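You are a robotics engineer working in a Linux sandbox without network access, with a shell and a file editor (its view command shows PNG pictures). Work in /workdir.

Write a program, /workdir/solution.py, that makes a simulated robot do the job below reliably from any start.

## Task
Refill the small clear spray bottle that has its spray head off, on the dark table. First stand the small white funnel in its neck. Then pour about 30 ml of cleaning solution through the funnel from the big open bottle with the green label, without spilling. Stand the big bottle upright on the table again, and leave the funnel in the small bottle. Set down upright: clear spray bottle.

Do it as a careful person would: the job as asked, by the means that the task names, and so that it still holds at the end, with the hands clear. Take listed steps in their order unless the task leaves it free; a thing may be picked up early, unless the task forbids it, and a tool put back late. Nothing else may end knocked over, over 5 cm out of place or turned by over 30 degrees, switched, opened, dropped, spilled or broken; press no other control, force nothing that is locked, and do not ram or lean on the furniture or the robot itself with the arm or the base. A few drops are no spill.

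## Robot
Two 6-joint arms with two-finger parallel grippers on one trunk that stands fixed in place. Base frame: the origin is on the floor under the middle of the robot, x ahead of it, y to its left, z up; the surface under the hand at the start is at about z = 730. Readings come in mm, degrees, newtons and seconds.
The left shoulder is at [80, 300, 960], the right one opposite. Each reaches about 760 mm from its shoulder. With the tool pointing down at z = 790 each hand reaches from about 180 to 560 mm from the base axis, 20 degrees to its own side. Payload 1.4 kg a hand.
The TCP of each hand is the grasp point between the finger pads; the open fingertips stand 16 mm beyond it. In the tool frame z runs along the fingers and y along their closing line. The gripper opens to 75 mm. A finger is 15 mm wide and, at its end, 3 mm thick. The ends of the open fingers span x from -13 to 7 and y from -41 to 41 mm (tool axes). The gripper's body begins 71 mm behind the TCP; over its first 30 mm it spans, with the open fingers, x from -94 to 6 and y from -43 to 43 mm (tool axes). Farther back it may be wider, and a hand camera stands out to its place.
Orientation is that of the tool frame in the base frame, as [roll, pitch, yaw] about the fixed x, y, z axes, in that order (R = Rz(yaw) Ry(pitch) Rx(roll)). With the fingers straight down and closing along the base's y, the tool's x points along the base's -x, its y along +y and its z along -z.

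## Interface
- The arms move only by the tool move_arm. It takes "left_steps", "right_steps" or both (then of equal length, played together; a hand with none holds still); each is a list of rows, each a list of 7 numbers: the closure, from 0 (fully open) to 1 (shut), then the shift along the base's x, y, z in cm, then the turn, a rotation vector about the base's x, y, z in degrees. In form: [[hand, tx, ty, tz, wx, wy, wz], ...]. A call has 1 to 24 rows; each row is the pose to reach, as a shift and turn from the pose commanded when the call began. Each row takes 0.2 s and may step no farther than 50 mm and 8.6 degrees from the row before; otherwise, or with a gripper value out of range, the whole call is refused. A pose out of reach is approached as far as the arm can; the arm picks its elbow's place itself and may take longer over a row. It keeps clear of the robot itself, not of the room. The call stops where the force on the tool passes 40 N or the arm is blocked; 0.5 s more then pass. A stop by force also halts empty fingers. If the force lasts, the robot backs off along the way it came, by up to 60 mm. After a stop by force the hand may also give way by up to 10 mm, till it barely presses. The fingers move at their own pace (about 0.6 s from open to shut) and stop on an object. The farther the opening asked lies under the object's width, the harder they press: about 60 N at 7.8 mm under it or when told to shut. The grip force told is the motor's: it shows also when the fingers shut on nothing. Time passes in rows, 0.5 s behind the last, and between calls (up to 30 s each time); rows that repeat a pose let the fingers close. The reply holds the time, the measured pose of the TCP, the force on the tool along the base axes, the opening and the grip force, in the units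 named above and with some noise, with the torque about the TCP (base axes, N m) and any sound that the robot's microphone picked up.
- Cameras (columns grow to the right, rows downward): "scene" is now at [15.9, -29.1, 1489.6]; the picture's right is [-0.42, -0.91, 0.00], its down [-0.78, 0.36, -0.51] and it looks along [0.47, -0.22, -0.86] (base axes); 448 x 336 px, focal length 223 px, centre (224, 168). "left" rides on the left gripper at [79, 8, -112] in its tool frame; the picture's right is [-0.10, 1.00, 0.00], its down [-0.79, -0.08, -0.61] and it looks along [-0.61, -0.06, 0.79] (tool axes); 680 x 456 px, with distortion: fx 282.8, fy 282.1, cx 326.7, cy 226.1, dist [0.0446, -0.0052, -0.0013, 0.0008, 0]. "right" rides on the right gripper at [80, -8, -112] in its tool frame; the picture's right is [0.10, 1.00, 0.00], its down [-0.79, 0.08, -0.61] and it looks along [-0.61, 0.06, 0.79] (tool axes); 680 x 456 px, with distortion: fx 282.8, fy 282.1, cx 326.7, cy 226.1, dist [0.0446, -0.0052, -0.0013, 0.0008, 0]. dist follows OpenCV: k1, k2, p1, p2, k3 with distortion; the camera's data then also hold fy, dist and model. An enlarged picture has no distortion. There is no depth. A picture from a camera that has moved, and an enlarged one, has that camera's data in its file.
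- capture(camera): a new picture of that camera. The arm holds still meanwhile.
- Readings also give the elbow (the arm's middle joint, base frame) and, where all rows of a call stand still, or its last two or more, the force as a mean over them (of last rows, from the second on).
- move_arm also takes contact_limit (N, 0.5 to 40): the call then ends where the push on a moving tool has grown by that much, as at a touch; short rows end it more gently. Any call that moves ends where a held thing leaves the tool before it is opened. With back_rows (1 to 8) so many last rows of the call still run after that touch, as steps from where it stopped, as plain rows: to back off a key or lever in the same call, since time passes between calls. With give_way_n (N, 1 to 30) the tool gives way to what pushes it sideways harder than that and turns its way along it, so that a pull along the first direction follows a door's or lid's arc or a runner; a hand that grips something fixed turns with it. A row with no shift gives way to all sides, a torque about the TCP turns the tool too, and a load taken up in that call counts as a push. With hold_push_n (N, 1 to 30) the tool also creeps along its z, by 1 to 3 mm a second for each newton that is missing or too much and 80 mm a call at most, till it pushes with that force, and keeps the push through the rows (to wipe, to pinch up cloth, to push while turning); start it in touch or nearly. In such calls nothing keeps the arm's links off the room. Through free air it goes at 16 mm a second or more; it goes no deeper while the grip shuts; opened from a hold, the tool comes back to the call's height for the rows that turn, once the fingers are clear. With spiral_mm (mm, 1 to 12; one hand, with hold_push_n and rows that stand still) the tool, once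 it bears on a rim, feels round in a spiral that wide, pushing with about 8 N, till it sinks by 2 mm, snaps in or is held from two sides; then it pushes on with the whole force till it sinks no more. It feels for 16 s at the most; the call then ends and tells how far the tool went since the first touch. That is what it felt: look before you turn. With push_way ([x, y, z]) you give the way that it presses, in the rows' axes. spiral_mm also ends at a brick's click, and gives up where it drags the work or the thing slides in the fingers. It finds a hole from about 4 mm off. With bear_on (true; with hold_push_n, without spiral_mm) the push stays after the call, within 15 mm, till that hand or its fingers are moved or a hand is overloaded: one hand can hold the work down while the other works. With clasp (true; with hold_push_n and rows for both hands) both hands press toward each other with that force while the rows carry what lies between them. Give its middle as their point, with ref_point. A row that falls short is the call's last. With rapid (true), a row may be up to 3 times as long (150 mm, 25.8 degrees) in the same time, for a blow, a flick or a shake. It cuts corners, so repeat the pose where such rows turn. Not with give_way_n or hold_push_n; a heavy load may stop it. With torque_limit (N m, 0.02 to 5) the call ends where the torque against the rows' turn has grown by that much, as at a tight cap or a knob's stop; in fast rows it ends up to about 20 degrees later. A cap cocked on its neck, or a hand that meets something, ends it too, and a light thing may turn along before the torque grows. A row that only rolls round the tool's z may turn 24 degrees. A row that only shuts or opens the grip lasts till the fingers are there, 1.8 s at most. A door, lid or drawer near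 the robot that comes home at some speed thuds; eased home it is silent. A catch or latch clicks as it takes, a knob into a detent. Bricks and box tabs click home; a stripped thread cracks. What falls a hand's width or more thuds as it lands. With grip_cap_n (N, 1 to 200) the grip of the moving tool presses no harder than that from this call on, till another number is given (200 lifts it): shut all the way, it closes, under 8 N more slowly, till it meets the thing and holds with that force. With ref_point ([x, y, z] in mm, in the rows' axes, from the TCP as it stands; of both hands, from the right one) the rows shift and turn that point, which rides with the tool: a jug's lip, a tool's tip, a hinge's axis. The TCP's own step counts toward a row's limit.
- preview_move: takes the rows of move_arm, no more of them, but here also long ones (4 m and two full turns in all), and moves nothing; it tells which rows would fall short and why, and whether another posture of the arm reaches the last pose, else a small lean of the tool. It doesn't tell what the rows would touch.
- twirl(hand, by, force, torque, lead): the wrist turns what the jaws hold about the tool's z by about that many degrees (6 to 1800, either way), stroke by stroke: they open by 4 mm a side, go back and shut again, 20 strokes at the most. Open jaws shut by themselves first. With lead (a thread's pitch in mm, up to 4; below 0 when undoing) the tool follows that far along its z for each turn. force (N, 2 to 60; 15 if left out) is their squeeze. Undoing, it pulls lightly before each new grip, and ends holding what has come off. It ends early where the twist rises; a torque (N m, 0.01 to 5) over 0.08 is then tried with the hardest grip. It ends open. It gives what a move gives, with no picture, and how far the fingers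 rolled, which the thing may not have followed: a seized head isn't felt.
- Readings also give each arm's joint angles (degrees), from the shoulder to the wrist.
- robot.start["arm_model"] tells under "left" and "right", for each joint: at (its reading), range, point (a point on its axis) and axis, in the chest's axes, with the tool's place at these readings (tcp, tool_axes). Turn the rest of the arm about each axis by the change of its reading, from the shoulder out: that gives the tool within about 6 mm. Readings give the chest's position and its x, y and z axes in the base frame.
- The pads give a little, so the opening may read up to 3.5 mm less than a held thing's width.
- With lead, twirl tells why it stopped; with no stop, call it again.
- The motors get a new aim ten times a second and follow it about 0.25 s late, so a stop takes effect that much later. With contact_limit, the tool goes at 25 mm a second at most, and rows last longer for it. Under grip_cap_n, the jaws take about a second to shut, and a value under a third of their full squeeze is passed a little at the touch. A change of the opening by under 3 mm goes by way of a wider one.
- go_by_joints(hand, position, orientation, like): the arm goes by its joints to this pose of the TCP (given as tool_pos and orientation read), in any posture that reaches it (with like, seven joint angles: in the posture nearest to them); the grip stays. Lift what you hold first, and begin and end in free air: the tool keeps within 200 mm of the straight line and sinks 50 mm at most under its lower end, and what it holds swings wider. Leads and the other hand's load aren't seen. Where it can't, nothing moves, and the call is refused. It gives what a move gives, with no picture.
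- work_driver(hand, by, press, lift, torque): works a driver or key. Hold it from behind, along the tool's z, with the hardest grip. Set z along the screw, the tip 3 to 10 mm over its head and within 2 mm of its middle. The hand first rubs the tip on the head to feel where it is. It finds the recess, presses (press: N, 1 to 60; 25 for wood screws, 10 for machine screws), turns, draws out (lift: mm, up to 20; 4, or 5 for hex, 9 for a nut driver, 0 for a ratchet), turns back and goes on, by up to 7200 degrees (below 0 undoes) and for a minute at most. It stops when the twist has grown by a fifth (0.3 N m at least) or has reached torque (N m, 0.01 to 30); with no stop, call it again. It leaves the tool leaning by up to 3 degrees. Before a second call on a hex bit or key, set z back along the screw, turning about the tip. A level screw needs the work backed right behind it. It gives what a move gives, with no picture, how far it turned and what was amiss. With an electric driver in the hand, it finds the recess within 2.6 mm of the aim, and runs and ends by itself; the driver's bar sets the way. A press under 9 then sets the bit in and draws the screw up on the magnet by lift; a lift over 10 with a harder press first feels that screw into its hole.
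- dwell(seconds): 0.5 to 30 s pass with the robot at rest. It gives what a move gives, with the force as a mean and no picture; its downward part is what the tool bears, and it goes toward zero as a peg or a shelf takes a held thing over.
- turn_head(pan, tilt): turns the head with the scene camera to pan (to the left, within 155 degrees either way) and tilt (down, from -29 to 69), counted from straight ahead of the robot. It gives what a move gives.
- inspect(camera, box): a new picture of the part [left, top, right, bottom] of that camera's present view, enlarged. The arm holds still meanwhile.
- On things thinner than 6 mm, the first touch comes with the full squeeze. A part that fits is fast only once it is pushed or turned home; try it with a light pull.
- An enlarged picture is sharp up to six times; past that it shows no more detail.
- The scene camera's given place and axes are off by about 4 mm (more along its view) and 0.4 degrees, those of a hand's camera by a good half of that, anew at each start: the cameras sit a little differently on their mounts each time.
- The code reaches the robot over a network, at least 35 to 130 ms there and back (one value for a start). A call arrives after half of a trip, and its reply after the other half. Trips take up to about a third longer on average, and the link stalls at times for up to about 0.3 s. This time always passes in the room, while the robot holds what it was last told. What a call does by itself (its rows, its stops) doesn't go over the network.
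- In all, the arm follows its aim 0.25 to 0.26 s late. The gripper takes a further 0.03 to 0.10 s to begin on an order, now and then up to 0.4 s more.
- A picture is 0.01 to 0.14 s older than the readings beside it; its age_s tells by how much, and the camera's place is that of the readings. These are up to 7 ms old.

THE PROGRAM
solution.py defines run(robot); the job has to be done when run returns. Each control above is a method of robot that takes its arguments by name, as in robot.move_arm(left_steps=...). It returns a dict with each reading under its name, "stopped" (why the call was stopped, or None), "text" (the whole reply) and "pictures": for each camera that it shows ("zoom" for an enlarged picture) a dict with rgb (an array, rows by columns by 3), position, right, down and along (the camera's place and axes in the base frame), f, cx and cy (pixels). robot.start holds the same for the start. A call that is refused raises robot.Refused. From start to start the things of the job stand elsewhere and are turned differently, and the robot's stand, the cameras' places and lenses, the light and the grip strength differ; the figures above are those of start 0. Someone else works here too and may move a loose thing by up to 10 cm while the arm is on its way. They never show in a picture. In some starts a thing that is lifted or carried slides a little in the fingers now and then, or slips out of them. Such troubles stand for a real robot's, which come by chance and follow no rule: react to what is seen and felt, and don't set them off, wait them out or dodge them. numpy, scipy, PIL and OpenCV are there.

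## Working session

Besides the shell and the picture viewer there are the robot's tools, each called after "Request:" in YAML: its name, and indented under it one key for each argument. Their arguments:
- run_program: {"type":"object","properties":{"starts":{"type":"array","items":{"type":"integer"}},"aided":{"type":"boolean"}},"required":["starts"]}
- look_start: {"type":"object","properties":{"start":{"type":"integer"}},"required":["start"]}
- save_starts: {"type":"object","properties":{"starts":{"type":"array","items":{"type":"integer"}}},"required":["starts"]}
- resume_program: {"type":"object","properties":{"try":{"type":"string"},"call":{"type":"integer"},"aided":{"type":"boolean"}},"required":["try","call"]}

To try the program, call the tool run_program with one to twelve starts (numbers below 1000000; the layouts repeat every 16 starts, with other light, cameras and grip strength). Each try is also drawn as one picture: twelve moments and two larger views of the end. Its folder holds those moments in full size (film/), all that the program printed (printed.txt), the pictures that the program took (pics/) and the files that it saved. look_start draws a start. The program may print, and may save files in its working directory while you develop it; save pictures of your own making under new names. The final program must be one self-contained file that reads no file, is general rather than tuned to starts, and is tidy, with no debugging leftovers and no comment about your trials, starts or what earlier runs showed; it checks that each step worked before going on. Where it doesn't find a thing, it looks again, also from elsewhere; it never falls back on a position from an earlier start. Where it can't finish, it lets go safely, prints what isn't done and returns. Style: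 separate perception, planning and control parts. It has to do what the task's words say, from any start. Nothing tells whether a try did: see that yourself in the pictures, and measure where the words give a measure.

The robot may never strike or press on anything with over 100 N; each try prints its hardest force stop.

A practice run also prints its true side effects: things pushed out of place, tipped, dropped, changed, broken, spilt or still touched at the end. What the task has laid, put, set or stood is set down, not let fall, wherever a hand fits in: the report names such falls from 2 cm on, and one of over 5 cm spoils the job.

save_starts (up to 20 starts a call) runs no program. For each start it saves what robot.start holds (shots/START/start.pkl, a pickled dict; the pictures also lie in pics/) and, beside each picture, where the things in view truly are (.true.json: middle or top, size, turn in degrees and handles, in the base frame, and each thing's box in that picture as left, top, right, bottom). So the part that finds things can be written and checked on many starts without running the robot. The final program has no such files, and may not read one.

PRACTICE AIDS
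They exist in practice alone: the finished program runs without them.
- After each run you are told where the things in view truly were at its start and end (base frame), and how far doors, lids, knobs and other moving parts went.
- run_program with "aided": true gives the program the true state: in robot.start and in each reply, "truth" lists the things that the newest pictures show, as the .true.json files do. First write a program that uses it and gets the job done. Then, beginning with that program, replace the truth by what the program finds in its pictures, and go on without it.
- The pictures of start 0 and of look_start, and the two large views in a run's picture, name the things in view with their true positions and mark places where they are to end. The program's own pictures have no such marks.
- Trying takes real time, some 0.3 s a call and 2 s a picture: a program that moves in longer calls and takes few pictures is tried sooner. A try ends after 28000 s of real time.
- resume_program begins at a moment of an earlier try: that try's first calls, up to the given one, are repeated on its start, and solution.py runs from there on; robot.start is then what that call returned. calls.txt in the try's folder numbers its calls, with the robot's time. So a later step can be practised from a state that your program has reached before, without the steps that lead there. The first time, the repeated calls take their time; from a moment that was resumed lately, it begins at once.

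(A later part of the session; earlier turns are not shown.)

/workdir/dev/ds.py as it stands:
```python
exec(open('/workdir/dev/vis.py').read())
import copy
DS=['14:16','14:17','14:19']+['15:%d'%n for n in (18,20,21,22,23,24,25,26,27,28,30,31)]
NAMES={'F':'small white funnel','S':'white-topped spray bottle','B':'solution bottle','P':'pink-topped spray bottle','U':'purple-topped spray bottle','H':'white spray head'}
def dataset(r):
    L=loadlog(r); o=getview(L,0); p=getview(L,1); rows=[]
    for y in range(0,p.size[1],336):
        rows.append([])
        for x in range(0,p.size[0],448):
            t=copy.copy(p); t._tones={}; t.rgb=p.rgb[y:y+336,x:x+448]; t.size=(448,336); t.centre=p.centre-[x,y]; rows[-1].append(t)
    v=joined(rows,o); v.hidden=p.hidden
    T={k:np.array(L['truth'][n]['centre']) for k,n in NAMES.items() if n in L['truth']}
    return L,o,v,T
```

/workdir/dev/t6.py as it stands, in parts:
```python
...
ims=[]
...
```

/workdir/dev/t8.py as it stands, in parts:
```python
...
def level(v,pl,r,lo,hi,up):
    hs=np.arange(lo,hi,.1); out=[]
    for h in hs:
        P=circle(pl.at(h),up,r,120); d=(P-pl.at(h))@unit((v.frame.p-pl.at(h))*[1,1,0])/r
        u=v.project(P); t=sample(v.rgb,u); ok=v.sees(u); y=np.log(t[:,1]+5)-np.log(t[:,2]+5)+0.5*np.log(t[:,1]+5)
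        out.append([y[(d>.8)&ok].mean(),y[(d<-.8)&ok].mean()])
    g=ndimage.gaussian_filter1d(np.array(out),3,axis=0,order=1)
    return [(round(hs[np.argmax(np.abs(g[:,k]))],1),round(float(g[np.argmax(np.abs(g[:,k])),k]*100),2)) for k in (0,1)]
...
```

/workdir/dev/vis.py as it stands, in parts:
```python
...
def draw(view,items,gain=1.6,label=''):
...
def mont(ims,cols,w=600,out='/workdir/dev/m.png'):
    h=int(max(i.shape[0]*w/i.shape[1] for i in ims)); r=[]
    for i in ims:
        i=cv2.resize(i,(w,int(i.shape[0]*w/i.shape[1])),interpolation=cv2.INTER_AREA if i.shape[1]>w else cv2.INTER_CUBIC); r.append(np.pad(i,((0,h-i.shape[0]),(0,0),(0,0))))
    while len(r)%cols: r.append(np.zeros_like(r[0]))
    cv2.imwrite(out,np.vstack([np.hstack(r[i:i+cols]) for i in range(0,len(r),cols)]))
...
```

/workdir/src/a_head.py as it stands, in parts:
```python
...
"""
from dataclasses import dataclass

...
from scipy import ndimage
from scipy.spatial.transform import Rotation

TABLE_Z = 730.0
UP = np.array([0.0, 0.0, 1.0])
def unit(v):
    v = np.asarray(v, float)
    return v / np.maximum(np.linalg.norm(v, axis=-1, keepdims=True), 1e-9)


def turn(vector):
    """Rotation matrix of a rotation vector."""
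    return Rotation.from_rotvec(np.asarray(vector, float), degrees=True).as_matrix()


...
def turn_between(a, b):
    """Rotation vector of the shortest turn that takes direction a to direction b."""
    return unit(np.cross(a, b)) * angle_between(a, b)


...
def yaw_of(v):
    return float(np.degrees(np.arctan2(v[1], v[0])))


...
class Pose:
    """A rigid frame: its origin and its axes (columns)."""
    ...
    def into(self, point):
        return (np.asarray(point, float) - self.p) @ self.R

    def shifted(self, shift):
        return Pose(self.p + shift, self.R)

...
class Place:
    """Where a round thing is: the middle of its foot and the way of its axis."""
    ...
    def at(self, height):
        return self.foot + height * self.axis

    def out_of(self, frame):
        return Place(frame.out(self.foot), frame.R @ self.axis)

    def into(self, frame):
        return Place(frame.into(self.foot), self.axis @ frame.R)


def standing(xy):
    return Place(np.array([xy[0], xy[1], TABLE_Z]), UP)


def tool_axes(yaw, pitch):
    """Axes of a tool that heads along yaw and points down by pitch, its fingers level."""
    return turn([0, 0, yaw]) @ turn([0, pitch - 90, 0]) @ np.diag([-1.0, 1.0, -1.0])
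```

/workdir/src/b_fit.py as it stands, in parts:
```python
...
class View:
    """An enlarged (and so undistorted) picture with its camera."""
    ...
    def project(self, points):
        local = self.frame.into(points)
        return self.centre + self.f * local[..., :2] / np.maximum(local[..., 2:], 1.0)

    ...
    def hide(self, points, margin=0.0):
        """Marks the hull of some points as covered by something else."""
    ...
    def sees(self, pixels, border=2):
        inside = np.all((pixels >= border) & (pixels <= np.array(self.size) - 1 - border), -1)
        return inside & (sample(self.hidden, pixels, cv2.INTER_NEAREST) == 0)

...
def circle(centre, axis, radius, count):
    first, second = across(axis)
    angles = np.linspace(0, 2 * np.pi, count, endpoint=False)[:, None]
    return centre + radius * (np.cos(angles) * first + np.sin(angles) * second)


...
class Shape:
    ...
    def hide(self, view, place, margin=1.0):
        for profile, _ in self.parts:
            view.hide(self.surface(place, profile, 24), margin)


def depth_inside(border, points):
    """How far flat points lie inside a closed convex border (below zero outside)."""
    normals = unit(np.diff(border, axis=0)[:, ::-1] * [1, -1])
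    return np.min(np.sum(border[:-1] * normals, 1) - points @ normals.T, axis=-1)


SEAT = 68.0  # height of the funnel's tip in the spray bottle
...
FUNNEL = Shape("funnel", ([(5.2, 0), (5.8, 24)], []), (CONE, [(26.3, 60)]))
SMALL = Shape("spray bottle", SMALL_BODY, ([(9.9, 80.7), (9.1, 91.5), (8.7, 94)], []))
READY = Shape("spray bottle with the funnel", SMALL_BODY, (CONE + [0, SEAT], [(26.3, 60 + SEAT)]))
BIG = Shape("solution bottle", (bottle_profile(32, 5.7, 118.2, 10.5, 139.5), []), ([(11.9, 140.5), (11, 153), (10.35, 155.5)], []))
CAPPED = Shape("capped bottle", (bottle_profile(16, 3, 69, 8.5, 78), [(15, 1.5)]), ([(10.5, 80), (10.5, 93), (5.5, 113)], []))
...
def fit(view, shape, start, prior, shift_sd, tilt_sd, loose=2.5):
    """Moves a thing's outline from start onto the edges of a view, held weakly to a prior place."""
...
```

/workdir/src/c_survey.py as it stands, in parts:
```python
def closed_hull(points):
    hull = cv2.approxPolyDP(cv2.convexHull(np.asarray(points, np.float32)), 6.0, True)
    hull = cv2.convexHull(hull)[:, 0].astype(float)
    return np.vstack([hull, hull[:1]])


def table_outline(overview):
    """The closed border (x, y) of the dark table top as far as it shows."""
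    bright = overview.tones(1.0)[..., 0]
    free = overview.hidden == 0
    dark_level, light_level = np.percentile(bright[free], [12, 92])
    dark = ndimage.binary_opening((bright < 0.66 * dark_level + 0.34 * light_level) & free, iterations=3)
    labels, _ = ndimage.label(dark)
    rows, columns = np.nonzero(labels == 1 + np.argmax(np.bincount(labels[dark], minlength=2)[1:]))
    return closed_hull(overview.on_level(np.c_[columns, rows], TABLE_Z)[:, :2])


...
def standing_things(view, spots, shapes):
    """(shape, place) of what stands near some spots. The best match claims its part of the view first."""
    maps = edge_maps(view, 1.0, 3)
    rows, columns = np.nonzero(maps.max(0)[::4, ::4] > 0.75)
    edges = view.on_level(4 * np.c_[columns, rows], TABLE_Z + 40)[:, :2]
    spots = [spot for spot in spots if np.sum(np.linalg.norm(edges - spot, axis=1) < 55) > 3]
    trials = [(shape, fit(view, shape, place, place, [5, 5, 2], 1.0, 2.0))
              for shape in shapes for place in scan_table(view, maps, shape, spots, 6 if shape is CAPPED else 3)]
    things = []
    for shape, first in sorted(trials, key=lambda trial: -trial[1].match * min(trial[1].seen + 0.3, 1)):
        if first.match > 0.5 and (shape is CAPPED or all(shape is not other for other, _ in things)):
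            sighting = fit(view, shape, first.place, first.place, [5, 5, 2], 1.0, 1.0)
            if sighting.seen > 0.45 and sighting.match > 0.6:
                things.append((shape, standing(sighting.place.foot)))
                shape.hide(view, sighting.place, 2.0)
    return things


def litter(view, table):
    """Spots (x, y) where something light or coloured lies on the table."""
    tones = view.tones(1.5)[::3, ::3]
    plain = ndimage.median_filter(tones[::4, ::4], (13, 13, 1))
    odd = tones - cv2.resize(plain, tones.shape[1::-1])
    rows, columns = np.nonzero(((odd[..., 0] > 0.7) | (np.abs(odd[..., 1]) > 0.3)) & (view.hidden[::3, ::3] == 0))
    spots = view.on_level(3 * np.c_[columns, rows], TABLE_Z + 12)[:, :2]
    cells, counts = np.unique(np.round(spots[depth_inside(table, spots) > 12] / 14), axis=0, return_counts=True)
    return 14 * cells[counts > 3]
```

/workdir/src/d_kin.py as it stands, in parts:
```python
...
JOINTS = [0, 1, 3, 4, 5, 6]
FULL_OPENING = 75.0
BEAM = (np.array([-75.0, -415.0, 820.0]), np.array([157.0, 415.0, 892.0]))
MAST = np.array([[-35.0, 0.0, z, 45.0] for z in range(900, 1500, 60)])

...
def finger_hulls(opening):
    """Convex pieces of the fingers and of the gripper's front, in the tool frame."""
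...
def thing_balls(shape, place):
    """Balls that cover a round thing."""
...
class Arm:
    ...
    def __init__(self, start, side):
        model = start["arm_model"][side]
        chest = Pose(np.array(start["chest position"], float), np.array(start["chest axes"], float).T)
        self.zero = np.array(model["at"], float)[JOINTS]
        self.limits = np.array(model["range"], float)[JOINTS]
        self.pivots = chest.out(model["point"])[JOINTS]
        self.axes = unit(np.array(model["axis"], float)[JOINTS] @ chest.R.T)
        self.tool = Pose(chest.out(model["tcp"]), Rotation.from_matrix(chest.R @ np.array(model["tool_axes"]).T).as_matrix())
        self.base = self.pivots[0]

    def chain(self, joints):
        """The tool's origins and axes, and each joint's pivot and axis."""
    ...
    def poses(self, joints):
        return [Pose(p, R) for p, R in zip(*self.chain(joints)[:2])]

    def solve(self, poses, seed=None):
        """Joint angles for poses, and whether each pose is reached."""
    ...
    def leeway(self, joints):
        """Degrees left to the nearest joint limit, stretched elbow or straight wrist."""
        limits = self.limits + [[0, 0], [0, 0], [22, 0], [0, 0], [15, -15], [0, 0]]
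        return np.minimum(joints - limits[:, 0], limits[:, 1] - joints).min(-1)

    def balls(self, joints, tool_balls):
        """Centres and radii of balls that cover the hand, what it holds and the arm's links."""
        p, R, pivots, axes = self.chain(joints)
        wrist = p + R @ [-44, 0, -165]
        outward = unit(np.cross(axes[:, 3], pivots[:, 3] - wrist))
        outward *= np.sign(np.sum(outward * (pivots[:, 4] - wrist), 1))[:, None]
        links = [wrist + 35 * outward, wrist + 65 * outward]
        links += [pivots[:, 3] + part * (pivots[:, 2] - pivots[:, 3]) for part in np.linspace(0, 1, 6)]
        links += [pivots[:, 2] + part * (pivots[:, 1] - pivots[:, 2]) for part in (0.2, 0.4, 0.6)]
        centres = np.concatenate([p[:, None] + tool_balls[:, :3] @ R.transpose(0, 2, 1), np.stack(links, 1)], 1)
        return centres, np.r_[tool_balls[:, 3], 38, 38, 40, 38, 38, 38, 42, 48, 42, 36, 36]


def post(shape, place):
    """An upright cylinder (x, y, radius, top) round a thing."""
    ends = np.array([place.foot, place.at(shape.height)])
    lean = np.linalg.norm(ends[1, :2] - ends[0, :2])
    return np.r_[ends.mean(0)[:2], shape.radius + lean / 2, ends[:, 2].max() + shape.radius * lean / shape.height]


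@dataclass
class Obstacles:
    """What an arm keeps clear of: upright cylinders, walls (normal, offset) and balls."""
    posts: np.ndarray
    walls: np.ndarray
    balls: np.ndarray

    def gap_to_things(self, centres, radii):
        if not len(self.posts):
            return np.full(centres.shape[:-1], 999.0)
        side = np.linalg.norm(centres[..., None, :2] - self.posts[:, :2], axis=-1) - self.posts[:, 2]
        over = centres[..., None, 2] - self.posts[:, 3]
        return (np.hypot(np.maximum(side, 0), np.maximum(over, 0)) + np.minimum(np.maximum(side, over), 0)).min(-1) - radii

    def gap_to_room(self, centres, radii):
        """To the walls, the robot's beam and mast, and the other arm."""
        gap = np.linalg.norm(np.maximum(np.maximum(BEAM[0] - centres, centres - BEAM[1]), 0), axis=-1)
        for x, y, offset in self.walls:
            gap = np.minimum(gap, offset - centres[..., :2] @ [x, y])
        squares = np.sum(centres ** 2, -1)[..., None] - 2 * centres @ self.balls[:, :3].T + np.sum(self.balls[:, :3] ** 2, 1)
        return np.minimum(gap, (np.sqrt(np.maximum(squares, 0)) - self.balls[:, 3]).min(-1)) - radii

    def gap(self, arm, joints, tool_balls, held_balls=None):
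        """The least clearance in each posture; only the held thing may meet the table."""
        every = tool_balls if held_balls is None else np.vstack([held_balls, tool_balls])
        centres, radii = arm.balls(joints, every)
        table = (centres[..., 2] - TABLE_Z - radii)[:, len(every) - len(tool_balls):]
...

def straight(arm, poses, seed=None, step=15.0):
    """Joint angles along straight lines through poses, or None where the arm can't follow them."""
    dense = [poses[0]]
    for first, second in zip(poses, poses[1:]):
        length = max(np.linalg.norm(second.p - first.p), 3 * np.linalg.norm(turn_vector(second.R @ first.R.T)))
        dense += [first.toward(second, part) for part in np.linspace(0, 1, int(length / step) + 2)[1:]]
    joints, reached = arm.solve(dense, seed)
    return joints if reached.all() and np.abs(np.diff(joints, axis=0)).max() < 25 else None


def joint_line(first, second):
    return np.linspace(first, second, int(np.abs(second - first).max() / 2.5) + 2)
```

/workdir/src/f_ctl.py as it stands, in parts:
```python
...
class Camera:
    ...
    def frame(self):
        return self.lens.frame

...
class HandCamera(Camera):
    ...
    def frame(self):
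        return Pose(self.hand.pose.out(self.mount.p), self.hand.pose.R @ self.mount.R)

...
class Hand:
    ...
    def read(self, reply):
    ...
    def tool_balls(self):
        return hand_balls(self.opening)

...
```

View /workdir/dev/m.png

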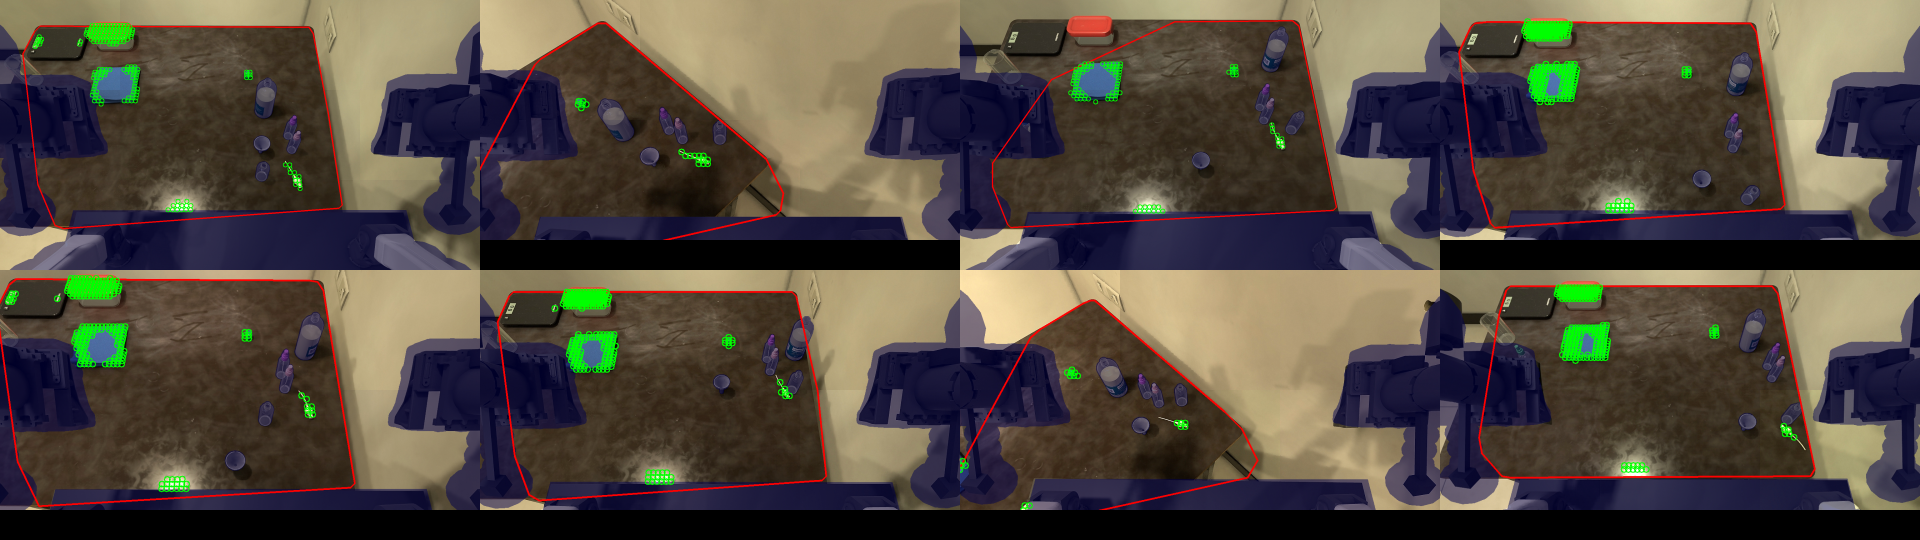

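```bash
cd /workdir; python3 - <<'E'
s=open('src/c_survey.py').read()
s=s.replace("0.66 * dark_level + 0.34 * light_level","0.62 * dark_level + 0.38 * light_level")
old=s[s.index('    things = []\n'):s.index('def litter(')]
new='''    things, robot_hides = [], view.hidden
    for shape, first in sorted(trials, key=lambda trial: -trial[1].match * min(trial[1].seen + 0.3, 1)):
        foot, view.hidden = first.place.foot, robot_hides.copy()
        taken = any(np.linalg.norm(place.foot - foot) < 28 or other is shape is not CAPPED for other, place in things)
        if taken or first.match < 0.5:
            continue
        for other, place in things:
            if np.linalg.norm(place.foot - view.frame.p) < np.linalg.norm(foot - view.frame.p):
                other.hide(view, place, 2.0)
        sighting = fit(view, shape, first.place, first.place, [5, 5, 2], 1.0, 1.0)
        if sighting.seen > 0.45 and sighting.good:
            things.append((shape, sighting.place))
    for shape, place in things:
        shape.hide(view, place, 2.0)
    return [(shape, standing(place.foot)) for shape, place in things]


'''
s=s.replace(old,new)
s=s.replace('''"""(shape, place) of what stands near some spots. The best match claims its part of the view first."""''','''"""(shape, place) of what stands near some spots. The best matches are taken first and hide what is behind them."""''')
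s+='''

@dataclass
class Scene:
    """The table's border, what stands on it as (shape, place), and spots of low litter."""
    table: np.ndarray
    things: list
    litter: np.ndarray

    def place_of(self, shape):
        return next((place for other, place in self.things if other is shape), None)

    def without(self, *shapes):
        return Scene(self.table, [thing for thing in self.things if thing[0] not in shapes], self.litter)

    def including(self, shape, place):
        return Scene(self.table, self.without(shape).things + [(shape, place)], self.litter)


def read_scene(view, table, shapes):
    """What a large view shows on the table."""
    spots = np.stack(np.meshgrid(np.arange(130, 950, 40.0), np.arange(-900, 901, 40.0)), -1).reshape(-1, 2)
    in_view = view.sees(view.project(np.c_[spots, np.full(len(spots), TABLE_Z + 40)]))
    things = standing_things(view, spots[in_view & (depth_inside(table, spots) > -60)], (*shapes, CAPPED))
    return Scene(table, things, litter(view, table))
'''
open('src/c_survey.py','w').write(s)

s=open('src/d_kin.py').read()
old=s[s.index('def post(shape'):s.index('def straight(')]
new='''def room_border(table, robot_balls):
    """Where walls can't be: over the table, a little round it, and where the robot already is."""
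    ring = circle(0, UP, 1, 12)[:, :2]
    beam = [(x, y) for x in (BEAM[0][0], BEAM[1][0]) for y in (BEAM[0][1], BEAM[1][1])]
    robot = robot_balls[:, None, :2] + (robot_balls[:, None, 3:] + 40) * ring
    return closed_hull(np.vstack([(table[:, None] + 70 * ring).reshape(-1, 2), beam, robot.reshape(-1, 2)]))


def gap_to_cylinder(side, over):
    return np.hypot(np.maximum(side, 0), np.maximum(over, 0)) + np.minimum(np.maximum(side, over), 0)


def gap_to_things(things, points):
    gap = np.full(points.shape[:-1], 999.0)
    for shape, place in things:
        side = np.linalg.norm(points[..., :2] - place.foot[:2], axis=-1) - shape.radius
        gap = np.minimum(gap, gap_to_cylinder(side, points[..., 2] - place.foot[2] - shape.height))
    return gap


def gap_to_balls(balls, points):
    squares = np.sum(points ** 2, -1)[..., None] - 2 * points @ balls[:, :3].T + np.sum(balls[:, :3] ** 2, 1)
    return (np.sqrt(np.maximum(squares, 0)) - balls[:, 3]).min(-1)


@dataclass
class Space:
    """One arm, the balls that ride on its tool, and all that it has to keep clear of.

    The held thing may meet the table and the thing named as target.
    """
    arm: Arm
    scene: Scene
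    room: np.ndarray
    other_arm: np.ndarray
    hand: np.ndarray
    held: np.ndarray = None
    target: Shape = None

    def gap_to_surroundings(self, scene, points):
        gap = np.linalg.norm(np.maximum(np.maximum(BEAM[0] - points, points - BEAM[1]), 0), axis=-1)
        gap = np.minimum(gap, np.minimum(depth_inside(self.room, points[..., :2]), gap_to_things(scene.things, points)))
        gap = np.minimum(gap, gap_to_balls(np.vstack([MAST, self.other_arm + [0, 0, 0, 10]]), points))
        low = points[..., 2] < TABLE_Z + 110
        if low.any() and len(scene.litter):
            side = cKDTree(scene.litter).query(points[low][:, :2])[0] - 8
            gap[low] = np.minimum(gap[low], gap_to_cylinder(side, points[low][:, 2] - TABLE_Z - LITTER_HEIGHT))
        return gap

    def gap(self, joints):
        """The least clearance in each posture."""
        held = np.zeros((0, 4)) if self.held is None else self.held
        centres, radii = self.arm.balls(joints, np.vstack([held, self.hand]))
        load, links = centres[:, :len(held)], centres[:, len(held):]
        gaps = np.c_[self.gap_to_surroundings(self.scene.without(self.target), load),
                     np.minimum(self.gap_to_surroundings(self.scene, links), links[..., 2] - TABLE_Z)]
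        riders = len(held) + len(self.hand)
        gaps[:, :riders] = np.minimum(gaps[:, :riders], self.arm.gap_to_upper_arm(joints, centres[:, :riders]))
        return (gaps - radii).min(1)

    def rate(self, courses):
        """For each course of poses its least clearance, or less where a joint is near its end; and the postures."""
        joints, reached = self.arm.solve([pose for course in courses for pose in course])
        room = np.where(reached, 2.5 * self.arm.leeway(joints), -99).reshape(len(courses), -1).min(1)
        joints = joints.reshape(len(courses), -1, 6)
        for index in np.flatnonzero(room > 0):
            room[index] = min(room[index], self.gap(joints[index]).min())
        return room, joints


'''
s=s.replace(old,new)
s=s.replace('''        return centres, np.r_[tool_balls[:, 3], 38, 38, 40, 38, 38, 38, 42, 48, 42, 36, 36]
''','''        return centres, np.r_[tool_balls[:, 3], 38, 38, 40, 38, 38, 38, 42, 48, 42, 36, 36]

    def body(self, joints, tool_balls):
        """The balls (x, y, z, radius) of all the postures together, without the small ones."""
        centres, radii = self.balls(joints, tool_balls[(tool_balls[:, 3] > 10) | (tool_balls[:, 2] > 0)])
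        return np.c_[centres.reshape(-1, 3), np.tile(radii, len(centres))]

    def gap_to_upper_arm(self, joints, points):
        pivots = self.chain(joints)[2]
        shoulder, bone = pivots[:, None, 1], pivots[:, None, 2] - pivots[:, None, 1]
        part = np.clip(np.sum((points - shoulder) * bone, -1) / np.sum(bone ** 2, -1), 0, 1)
        return np.minimum(np.linalg.norm(points - shoulder - part[..., None] * bone, axis=-1) - 40,
                          np.linalg.norm(points - self.base, axis=-1) - 65)
''')
s=s.replace("FULL_OPENING = 75.0\n","FULL_OPENING = 75.0\nLITTER_HEIGHT = 28.0\n")
open('src/d_kin.py','w').write(s)
s=open('src/a_head.py').read()
s=s.replace("from scipy.spatial.transform","from scipy.spatial import cKDTree\nfrom scipy.spatial.transform").replace("from dataclasses import dataclass","from dataclasses import dataclass, replace")
open('src/a_head.py','w').write(s)
E
cat > dev/t10.py <<'E'
exec(open('/workdir/dev/ds.py').read())
out={}
for r in DS:
    L,o,v,T=dataset(r); t0=time.time()
    sc=read_scene(v,table_outline(o),(FUNNEL,SMALL,READY,BIG)); o_=[]
    for sh,pl in sc.things:
        d={k:np.linalg.norm(t[:2]-pl.foot[:2]) for k,t in T.items()}; k=min(d,key=d.get)
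        o_.append('%s:%s%3.0f'%(sh.name[:3]+sh.name[-1],k if d[k]<40 else '-',min(d[k],99)))
    print(r,len(sc.litter),'%.1fs'%(time.time()-t0),' | '.join(o_))
    out[int(r[3:])%16]=dict(table=sc.table,things=[(s.name,p.foot) for s,p in sc.things],litter=sc.litter,start=L['start'])
pickle.dump(out,open('/workdir/dev/scenes.pkl','wb'))
E
python3 dev/t10.py
```

```text
14:16 211 12.8s spre:S  4 | sole:B  4 | cape:U  6 | cape:P  5 | funl:F  4
14:17 230 10.7s sole:B  8 | spre:S  7 | cape:U  8 | cape:P  7 | funl:F  7
14:19 18 7.1s sole:B  7 | cape:U  7 | spre:S  6 | cape:P  6 | funl:F  7
15:18 218 10.3s spre:S  3 | sole:B  3 | cape:P  4 | funl:F  4 | cape:U  4
15:20 223 10.5s cape:U  3 | sole:B  3 | spre:S  4 | cape:P  3 | funl:F  3
15:21 226 9.2s spre:S  5 | cape:P  6 | cape:U  5 | sole:B  7 | funl:F  5
15:22 231 8.7s funl:F  7 | spre:S  8 | sole:B  9 | cape:U  9 | cape:P  9
15:23 287 9.5s funl:F  8 | sole:B 12 | spre:S  9 | cape:U 12 | cape:P 11
15:24 234 9.3s spre:S  4 | sole:B  3 | funl:F  5 | cape:P  4 | cape:U  5
15:25 228 11.5s spre:S  3 | cape:U  4 | cape:P  4 | funl:F  1 | sole:B  3
15:26 221 9.9s cape:P  3 | spre:S  3 | sole:B  2 | cape:- 57 | funl:F  3
15:27 207 11.6s sole:B  4 | spre:S  2 | funl:F  3 | cape:P  4 | cape:U  5
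15:28 19 6.7s spre:S  6 | sole:B 10 | cape:U  8 | cape:P  7 | funl:F  9
15:30 222 11.2s sole:B  3 | cape:U  5 | spre:S  4 | cape:P  5 | funl:F  3
15:31 223 9.7s sole:B  6 | spre:S  5 | cape:P  6 | cape:U  6 | funl:F  5
```

```bash
cd /workdir; ls src dev; wc -l src/*; cat src/c_survey.py | head -70
```

```text
dev:
a1.py
all_left.png
all_right.png
all_scene.png
build.sh
cal.py
ds.py
e1.py
e10.py
e11.py
e2.py
e3.py
e4.py
e5.py
e6.py
e7.py
e8.py
e9.py
kin.py
lib0.py
m.png
m2.png
mont.py
rect.py
rows.py
scenes.pkl
sf.py
summ.py
t1.py
t10.py
t2.py
t3.py
t4.py
t5.py
t6.py
t7.py
t8.py
t9.py
tail.py
vis.py
x0.py

src:
a_head.py
b_fit.py
c_survey.py
d_kin.py
f_ctl.py
  100 src/a_head.py
  299 src/b_fit.py
   96 src/c_survey.py
  213 src/d_kin.py
  216 src/f_ctl.py
  924 total


def closed_hull(points):
    hull = cv2.approxPolyDP(cv2.convexHull(np.asarray(points, np.float32)), 6.0, True)
    hull = cv2.convexHull(hull)[:, 0].astype(float)
    return np.vstack([hull, hull[:1]])


def table_outline(overview):
    """The closed border (x, y) of the dark table top as far as it shows."""
    bright = overview.tones(1.0)[..., 0]
    free = overview.hidden == 0
    dark_level, light_level = np.percentile(bright[free], [12, 92])
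    dark = ndimage.binary_opening((bright < 0.62 * dark_level + 0.38 * light_level) & free, iterations=3)
    labels, _ = ndimage.label(dark)
    rows, columns = np.nonzero(labels == 1 + np.argmax(np.bincount(labels[dark], minlength=2)[1:]))
    return closed_hull(overview.on_level(np.c_[columns, rows], TABLE_Z)[:, :2])


def scan_table(view, maps, shape, spots, count):
    """The best few places for a thing that stands on the table near some spots, 40 mm apart."""
    steps = np.arange(-20, 20, 2.5)
    shifts = np.stack(np.meshgrid(steps, steps, [0.0]), -1).reshape(-1, 3)
    found = []
    for spot in spots:
        points, normals = shape.outline(view, standing(spot), 80)
        pixels = np.round(view.project(points + shifts[:, None])).astype(int)
        u, v = np.clip(pixels, 0, np.array(view.size) - 1).transpose(2, 0, 1)
        scores = maps[np.argmax(normals @ EDGE_WAYS.T, 1), v, u].mean(1)
        found.append((scores.max(), spot + shifts[np.argmax(scores), :2]))
    best = []
    for _, spot in sorted(found, key=lambda pair: -pair[0]):
        if len(best) < count and all(np.linalg.norm(spot - other.foot[:2]) > 15 for other in best):
            best.append(standing(spot))
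    return best


def standing_things(view, spots, shapes):
    """(shape, place) of what stands near some spots. The best matches are taken first and hide what is behind them."""
    maps = edge_maps(view, 1.0, 3)
    rows, columns = np.nonzero(maps.max(0)[::4, ::4] > 0.75)
    edges = view.on_level(4 * np.c_[columns, rows], TABLE_Z + 40)[:, :2]
    spots = [spot for spot in spots if np.sum(np.linalg.norm(edges - spot, axis=1) < 55) > 3]
    trials = [(shape, fit(view, shape, place, place, [5, 5, 2], 1.0, 2.0))
              for shape in shapes for place in scan_table(view, maps, shape, spots, 6 if shape is CAPPED else 3)]
    things, robot_hides = [], view.hidden
    for shape, first in sorted(trials, key=lambda trial: -trial[1].match * min(trial[1].seen + 0.3, 1)):
        foot, view.hidden = first.place.foot, robot_hides.copy()
        taken = any(np.linalg.norm(place.foot - foot) < 28 or other is shape is not CAPPED for other, place in things)
        if taken or first.match < 0.5:
            continue
        for other, place in things:
            if np.linalg.norm(place.foot - view.frame.p) < np.linalg.norm(foot - view.frame.p):
                other.hide(view, place, 2.0)
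        sighting = fit(view, shape, first.place, first.place, [5, 5, 2], 1.0, 1.0)
        if sighting.seen > 0.45 and sighting.good:
            things.append((shape, sighting.place))
    for shape, place in things:
        shape.hide(view, place, 2.0)
    return [(shape, standing(place.foot)) for shape, place in things]


def litter(view, table):
    """Spots (x, y) where something light or coloured lies on the table."""
    tones = view.tones(1.5)[::3, ::3]
    plain = ndimage.median_filter(tones[::4, ::4], (13, 13, 1))
    odd = tones - cv2.resize(plain, tones.shape[1::-1])
    rows, columns = np.nonzero(((odd[..., 0] > 0.7) | (np.abs(odd[..., 1]) > 0.3)) & (view.hidden[::3, ::3] == 0))
    spots = view.on_level(3 * np.c_[columns, rows], TABLE_Z + 12)[:, :2]
    cells, counts = np.unique(np.round(spots[depth_inside(table, spots) > 12] / 14), axis=0, return_counts=True)
```

```bash
cd /workdir; cat > src/e_plan.py <<'E'


ROOMY = 28.0  # clearance beyond which more is no better
YAWS = np.arange(-180, 180, 15)


def park_pose(side):
    return Pose(np.array([225.0, 295.0 if side == "left" else -295.0, 1090.0]), tool_axes(0, 60))


def upright_frame(place, height=0.0):
    return Pose(place.at(height), turn(turn_between(UP, place.axis)))


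def route(space, start, goal, level_axis=None):
    """A path of joint angles to a goal posture; a tool's axis given as level_axis stays well above level."""
    arm = space.arm
    first, last = arm.poses([start, goal])
    hub = arm.solve([park_pose(arm.side)])[0][0]
    paths = [joint_line(start, goal), straight(arm, [first, last], start)]
    for rises in ((60, 60), (0, 70), (70, 0), (130, 130)):
        up = straight(arm, [first, first.shifted(rises[0] * UP)], start)
        down = straight(arm, [last, last.shifted(rises[1] * UP)], goal)
        if up is not None and down is not None:
            paths.append(np.vstack([up, joint_line(up[-1], down[-1]), down[::-1]]))
            paths.append(np.vstack([up, joint_line(up[-1], hub), joint_line(hub, down[-1]), down[::-1]]))
    paths.append(np.vstack([joint_line(start, hub), joint_line(hub, goal)]))
    ends = space.gap(np.array([start, goal]))
    best = (-np.inf, None)
    for path in paths:
        if path is None or np.abs(path[-1] - goal).max() > 1 or arm.leeway(path).min() < min(arm.leeway(path[[0, -1]]).min(), 5) - 1:
            continue
        p, R = arm.chain(path)[:2]
        if level_axis is not None and (R @ level_axis)[:, 2].min() < np.cos(np.radians(68)):
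            continue
        run = np.r_[0, np.cumsum(np.linalg.norm(np.diff(p, axis=0), axis=1))]
        wanted = np.minimum(np.minimum(ends[0] + 0.15 * run, ends[1] + 0.15 * (run[-1] - run)), ROOMY + 10)
        gaps = space.gap(path)
        score = np.min(gaps - wanted) - 0.01 * run[-1]
        if gaps.min() > min(ends.min() - 3, 10) and score > best[0]:
            best = (score, path)
    return best[1]


def sight_gap(scene, eye, place, heights):
    """How clear the view of a thing is, in front of it and behind it, where the dark table should be."""
    targets = np.array([place.at(height) for height in heights])
    ends = eye + (targets - eye) * ((eye[2] - TABLE_Z) / np.maximum(eye[2] - targets[:, 2:], 10))
    front = gap_to_things(scene.things, np.linspace(eye, targets, 24)).min() - 20
    behind = min(gap_to_things(scene.things, np.linspace(targets, ends, 12)).min() - 20, depth_inside(scene.table, ends[:, :2]).min() - 20)
    if len(scene.litter):
        behind = min(behind, 0.5 * (cKDTree(scene.litter).query(np.linspace(targets, ends, 12)[6:, :, :2])[0].min() - 28))
    return min(front, 0) + 0.25 * np.clip(behind, -30, 0)


@dataclass
class Grip:
    """How a hand takes a standing thing: its heading and pitch, the height on the thing and the place on the pads."""
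    yaw: float
    pitch: float
    height: float
    pad: tuple

    def pose(self, place):
        frame = upright_frame(place, self.height)
        R = frame.R @ tool_axes(self.yaw, self.pitch)
        return Pose(frame.p - R @ self.pad, R)

    def held(self):
        return standing((0, 0)).into(self.pose(standing((0, 0))))


@dataclass
class Choice:
    """A rated way to do a step, with the posture in which it begins."""
    score: float
    how: object
    posture: np.ndarray


def ranked(options, room, joints, liking):
    """The options that leave room enough, the best first."""
    choices = [Choice(min(gap, ROOMY) + liking(option), option, postures[0])
               for option, gap, postures in zip(options, room, joints) if gap > 6]
    return sorted(choices, key=lambda choice: -choice.score)


def best_pair(firsts, seconds, fits):
    """The two choices that fit together and whose weaker one is strongest."""
    pairs = [(first, second) for first in firsts for second in seconds if fits(first.how, second.how)]
    return max(pairs, key=lambda pair: pair_score(*pair), default=None)


def pair_score(first, second):
    return min(first.score, second.score) + 0.2 * (first.score + second.score)


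def swing(arm, place, yaw):
    """By how much a heading differs from the way that the arm points to a place."""
    return abs((yaw - yaw_of(place.foot - arm.base) + 180) % 360 - 180)


# ---- The funnel ----

FUNNEL_RISES = (110.0, 55.0, 0.0)


def funnel_grips(pitches=(70, 60, 80)):
    return [Grip(yaw, pitch, 57.0, (-4, 0, 0)) for pitch in pitches for yaw in YAWS]


def plan_funnel_pick(space, eye):
    scene, funnel = space.scene.without(FUNNEL), space.scene.place_of(FUNNEL)
    grips = funnel_grips()
    courses = [[grip.pose(funnel).shifted(rise * UP) for rise in FUNNEL_RISES] for grip in grips]
    return ranked(grips, *replace(space, scene=scene).rate(courses), lambda grip: (
        sight_gap(scene, grip.pose(funnel).out(eye), funnel, (10, 57))
        - 0.4 * abs(grip.pitch - 70) - 0.04 * swing(space.arm, funnel, grip.yaw)))


def plan_funnel_seating(space, eye, pitches=(70, 60, 80)):
    scene, small = space.scene.without(FUNNEL, SMALL), space.scene.place_of(SMALL)
    grips = funnel_grips(pitches)
    tips = [Place(small.at(height), small.axis) for height in (SMALL.height + 45, SEAT)]
    courses = [[grip.pose(tip) for tip in tips] for grip in grips]
    return ranked(grips, *replace(space, scene=scene).rate(courses), lambda grip: (
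        sight_gap(scene, grip.pose(tips[0]).out(eye), small, (10, 50, 94))
        - 0.4 * abs(grip.pitch - 70) - 0.04 * swing(space.arm, small, grip.yaw)))


# ---- The big bottle ----

BIG_HOLDS = ((25, 78), (33, 74), (18, 88), (12, 96))  # the hand's pitch, and its height on the bottle
BIG_BACK, BIG_RISE = 55.0, 120.0
LIP_RADIUS = 10.4


def big_approach(grip, place, back, rise=0.0):
    pose = grip.pose(place)
    return pose.shifted(rise * UP - back * pose.R[:, 2])


def plan_big_pick(space, eye):
    scene, big = space.scene.without(BIG), space.scene.place_of(BIG)
    grips = [Grip(yaw, pitch, height, (-3, 0, 2)) for pitch, height in BIG_HOLDS for yaw in np.arange(-180, 180, 7.5)]
    steps = ((BIG_BACK, BIG_RISE), (BIG_BACK, 50), (BIG_BACK, 0), (25, 0), (0, 0), (0, BIG_RISE))
    courses = [[big_approach(grip, big, *step) for step in steps] for grip in grips]
    return ranked(grips, *replace(space, scene=scene).rate(courses),
                  lambda grip: -0.3 * abs(grip.pitch - 27) - 0.05 * swing(space.arm, big, grip.yaw))


@dataclass
class Pour:
    """The way that the bottle tips, and by how much that differs from the heading of the hand on it."""
    yaw: float
    skew: float
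    pitch: float

    TILTS = (55, 65, 74, 90)
    HEIGHTS = (80, 50, 27, 24)  # of the lip over the funnel's rim
    SHORT = (20, 13, 10, 10)  # of the lip before the funnel's middle

    def pose(self, held, rim, tilt, shift=(0, 0, 0)):
        """The tool's pose for a tilt; rim is the funnel's upright frame, shift is (onward, left, up)."""
        ahead = unit(UP - held.axis[2] * held.axis)
        side = turn(self.skew * held.axis) @ ahead
        in_tool = np.c_[side, np.cross(held.axis, side), held.axis]
        way = rim.R @ turn(self.yaw * UP)
        R = way @ turn([0, tilt, 0]) @ in_tool.T
        lip = np.array([-np.interp(tilt, self.TILTS, self.SHORT), 0, np.interp(tilt, self.TILTS, self.HEIGHTS)])
        return Pose(rim.p + way @ (lip + shift) - R @ (held.at(BIG.height) + LIP_RADIUS * side), R)

    def peek(self, held, rim):
        """A pose near the pour from which the hand's camera sees past the bottle to the funnel."""
        return self.pose(held, rim, 60, (-20, -75 * np.sign(self.skew), 15))

    def course(self, held, rim):
        return [self.peek(held, rim)] + [self.pose(held, rim, tilt) for tilt in (62, 74, 87)]


def plan_pours(space, eye, pitch, held):
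    ready = space.scene.place_of(READY)
    rim = upright_frame(ready, READY.height)
    pours = [Pour(yaw, skew, pitch) for skew in (-45, -30, -15, 15, 30, 45) for yaw in YAWS]
    space = replace(space, scene=space.scene.without(BIG), held=thing_balls(BIG, held), target=READY)
    return ranked(pours, *space.rate([pour.course(held, rim) for pour in pours]), lambda pour: (
        0.5 * sight_gap(space.scene.without(READY), pour.peek(held, rim).out(eye), ready, (10, 60)) - 0.1 * abs(abs(pour.skew) - 30)))


def plan_lookout(space, eye, load):
    """Poses from which the free hand's camera sees the liquid rise; load holds the big bottle's balls."""
    scene, ready = space.scene.without(BIG), space.scene.place_of(READY)
    middle = ready.at(40)
    views = [(yaw, dip, distance, over) for yaw in YAWS for dip in (20, 28, 36) for distance in (270, 340, 420, 520) for over in (24, 42)]
    eyes = np.array([middle - distance * tool_axes(yaw, dip)[:, 2] for yaw, dip, distance, _ in views])
    lines = np.linspace(eyes[:, None], [ready.at(height) for height in (5, 40, 75)], 24)
    free = gap_to_balls(np.vstack([load, space.other_arm]), lines).min((0, 2)) - 22
    near = np.linalg.norm(eyes - space.arm.base, axis=1) < 720
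    options = []
    for (yaw, dip, distance, over), point, gap in zip(*(np.array(column)[near & (free > 0)] for column in (views, eyes, free))):
        R = tool_axes(yaw, dip + over)
        liking = 0.5 * min(gap, 12) - 0.02 * distance - 0.4 * dip - 0.1 * over
        options.append((Pose(point - R @ eye, R), liking, point))
    if not options:
        return []
    choices = ranked(options, *replace(space, scene=scene).rate([[option[0]] for option in options]),
                     lambda option: option[1] + 15 + sight_gap(scene.without(READY), option[2], ready, (10, 50)))
    return [choice for choice in choices if space.gap(choice.posture[None])[0] > 18]
E
python3 - <<'E'
s=open('/workdir/src/d_kin.py').read()
s=s.replace('''        model = start["arm_model"][side]
''','''        self.side, model = side, start["arm_model"][side]
''')
open('/workdir/src/d_kin.py','w').write(s)
E
cat > dev/t11.py <<'E'
exec(open('/workdir/dev/vis.py').read())
# what the holder's camera sees near the pour
st=pickle.load(open('/workdir/shots/0/start.pkl','rb')); pic=st['pictures']['right']
tool=Pose(np.array(st['right_tool_pos']),Rotation.from_euler('xyz',st['right_orientation'],degrees=True).as_matrix())
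v0=View(pic); mount=Pose(tool.into(v0.frame.p),tool.R.T@v0.frame.R)
ready=standing((0,0)); rim=upright_frame(ready,128); held=Grip(0,25,78,(-3,0,2)).held(); ims=[]
for skew in (15,30,-45):
  for tilt,shift in ((80,(0,0,0)),(60,(-20,-75,15)),(60,(-20,75,15)),(65,(0,50,15)),(65,(50,60,25))):
    sh=np.array(shift)*[1,np.sign(skew),1]
    P=Pour(0,skew,25).pose(held,rim,tilt,sh); v=View(pic); v.rgb[:]=60; v.frame=Pose(P.out(mount.p),P.R@mount.R)
    for h in finger_hulls(62): v.hide(P.out(h),1.5)
    BIG.hide(v,held.out_of(P))
    ims.append(draw(v,[(READY,ready,(0,0,255))],1,'skew %d tilt %d %s'%(skew,tilt,sh)))
mont(ims,5,380)
E
python3 dev/t11.py
```

```text
(no output)
```

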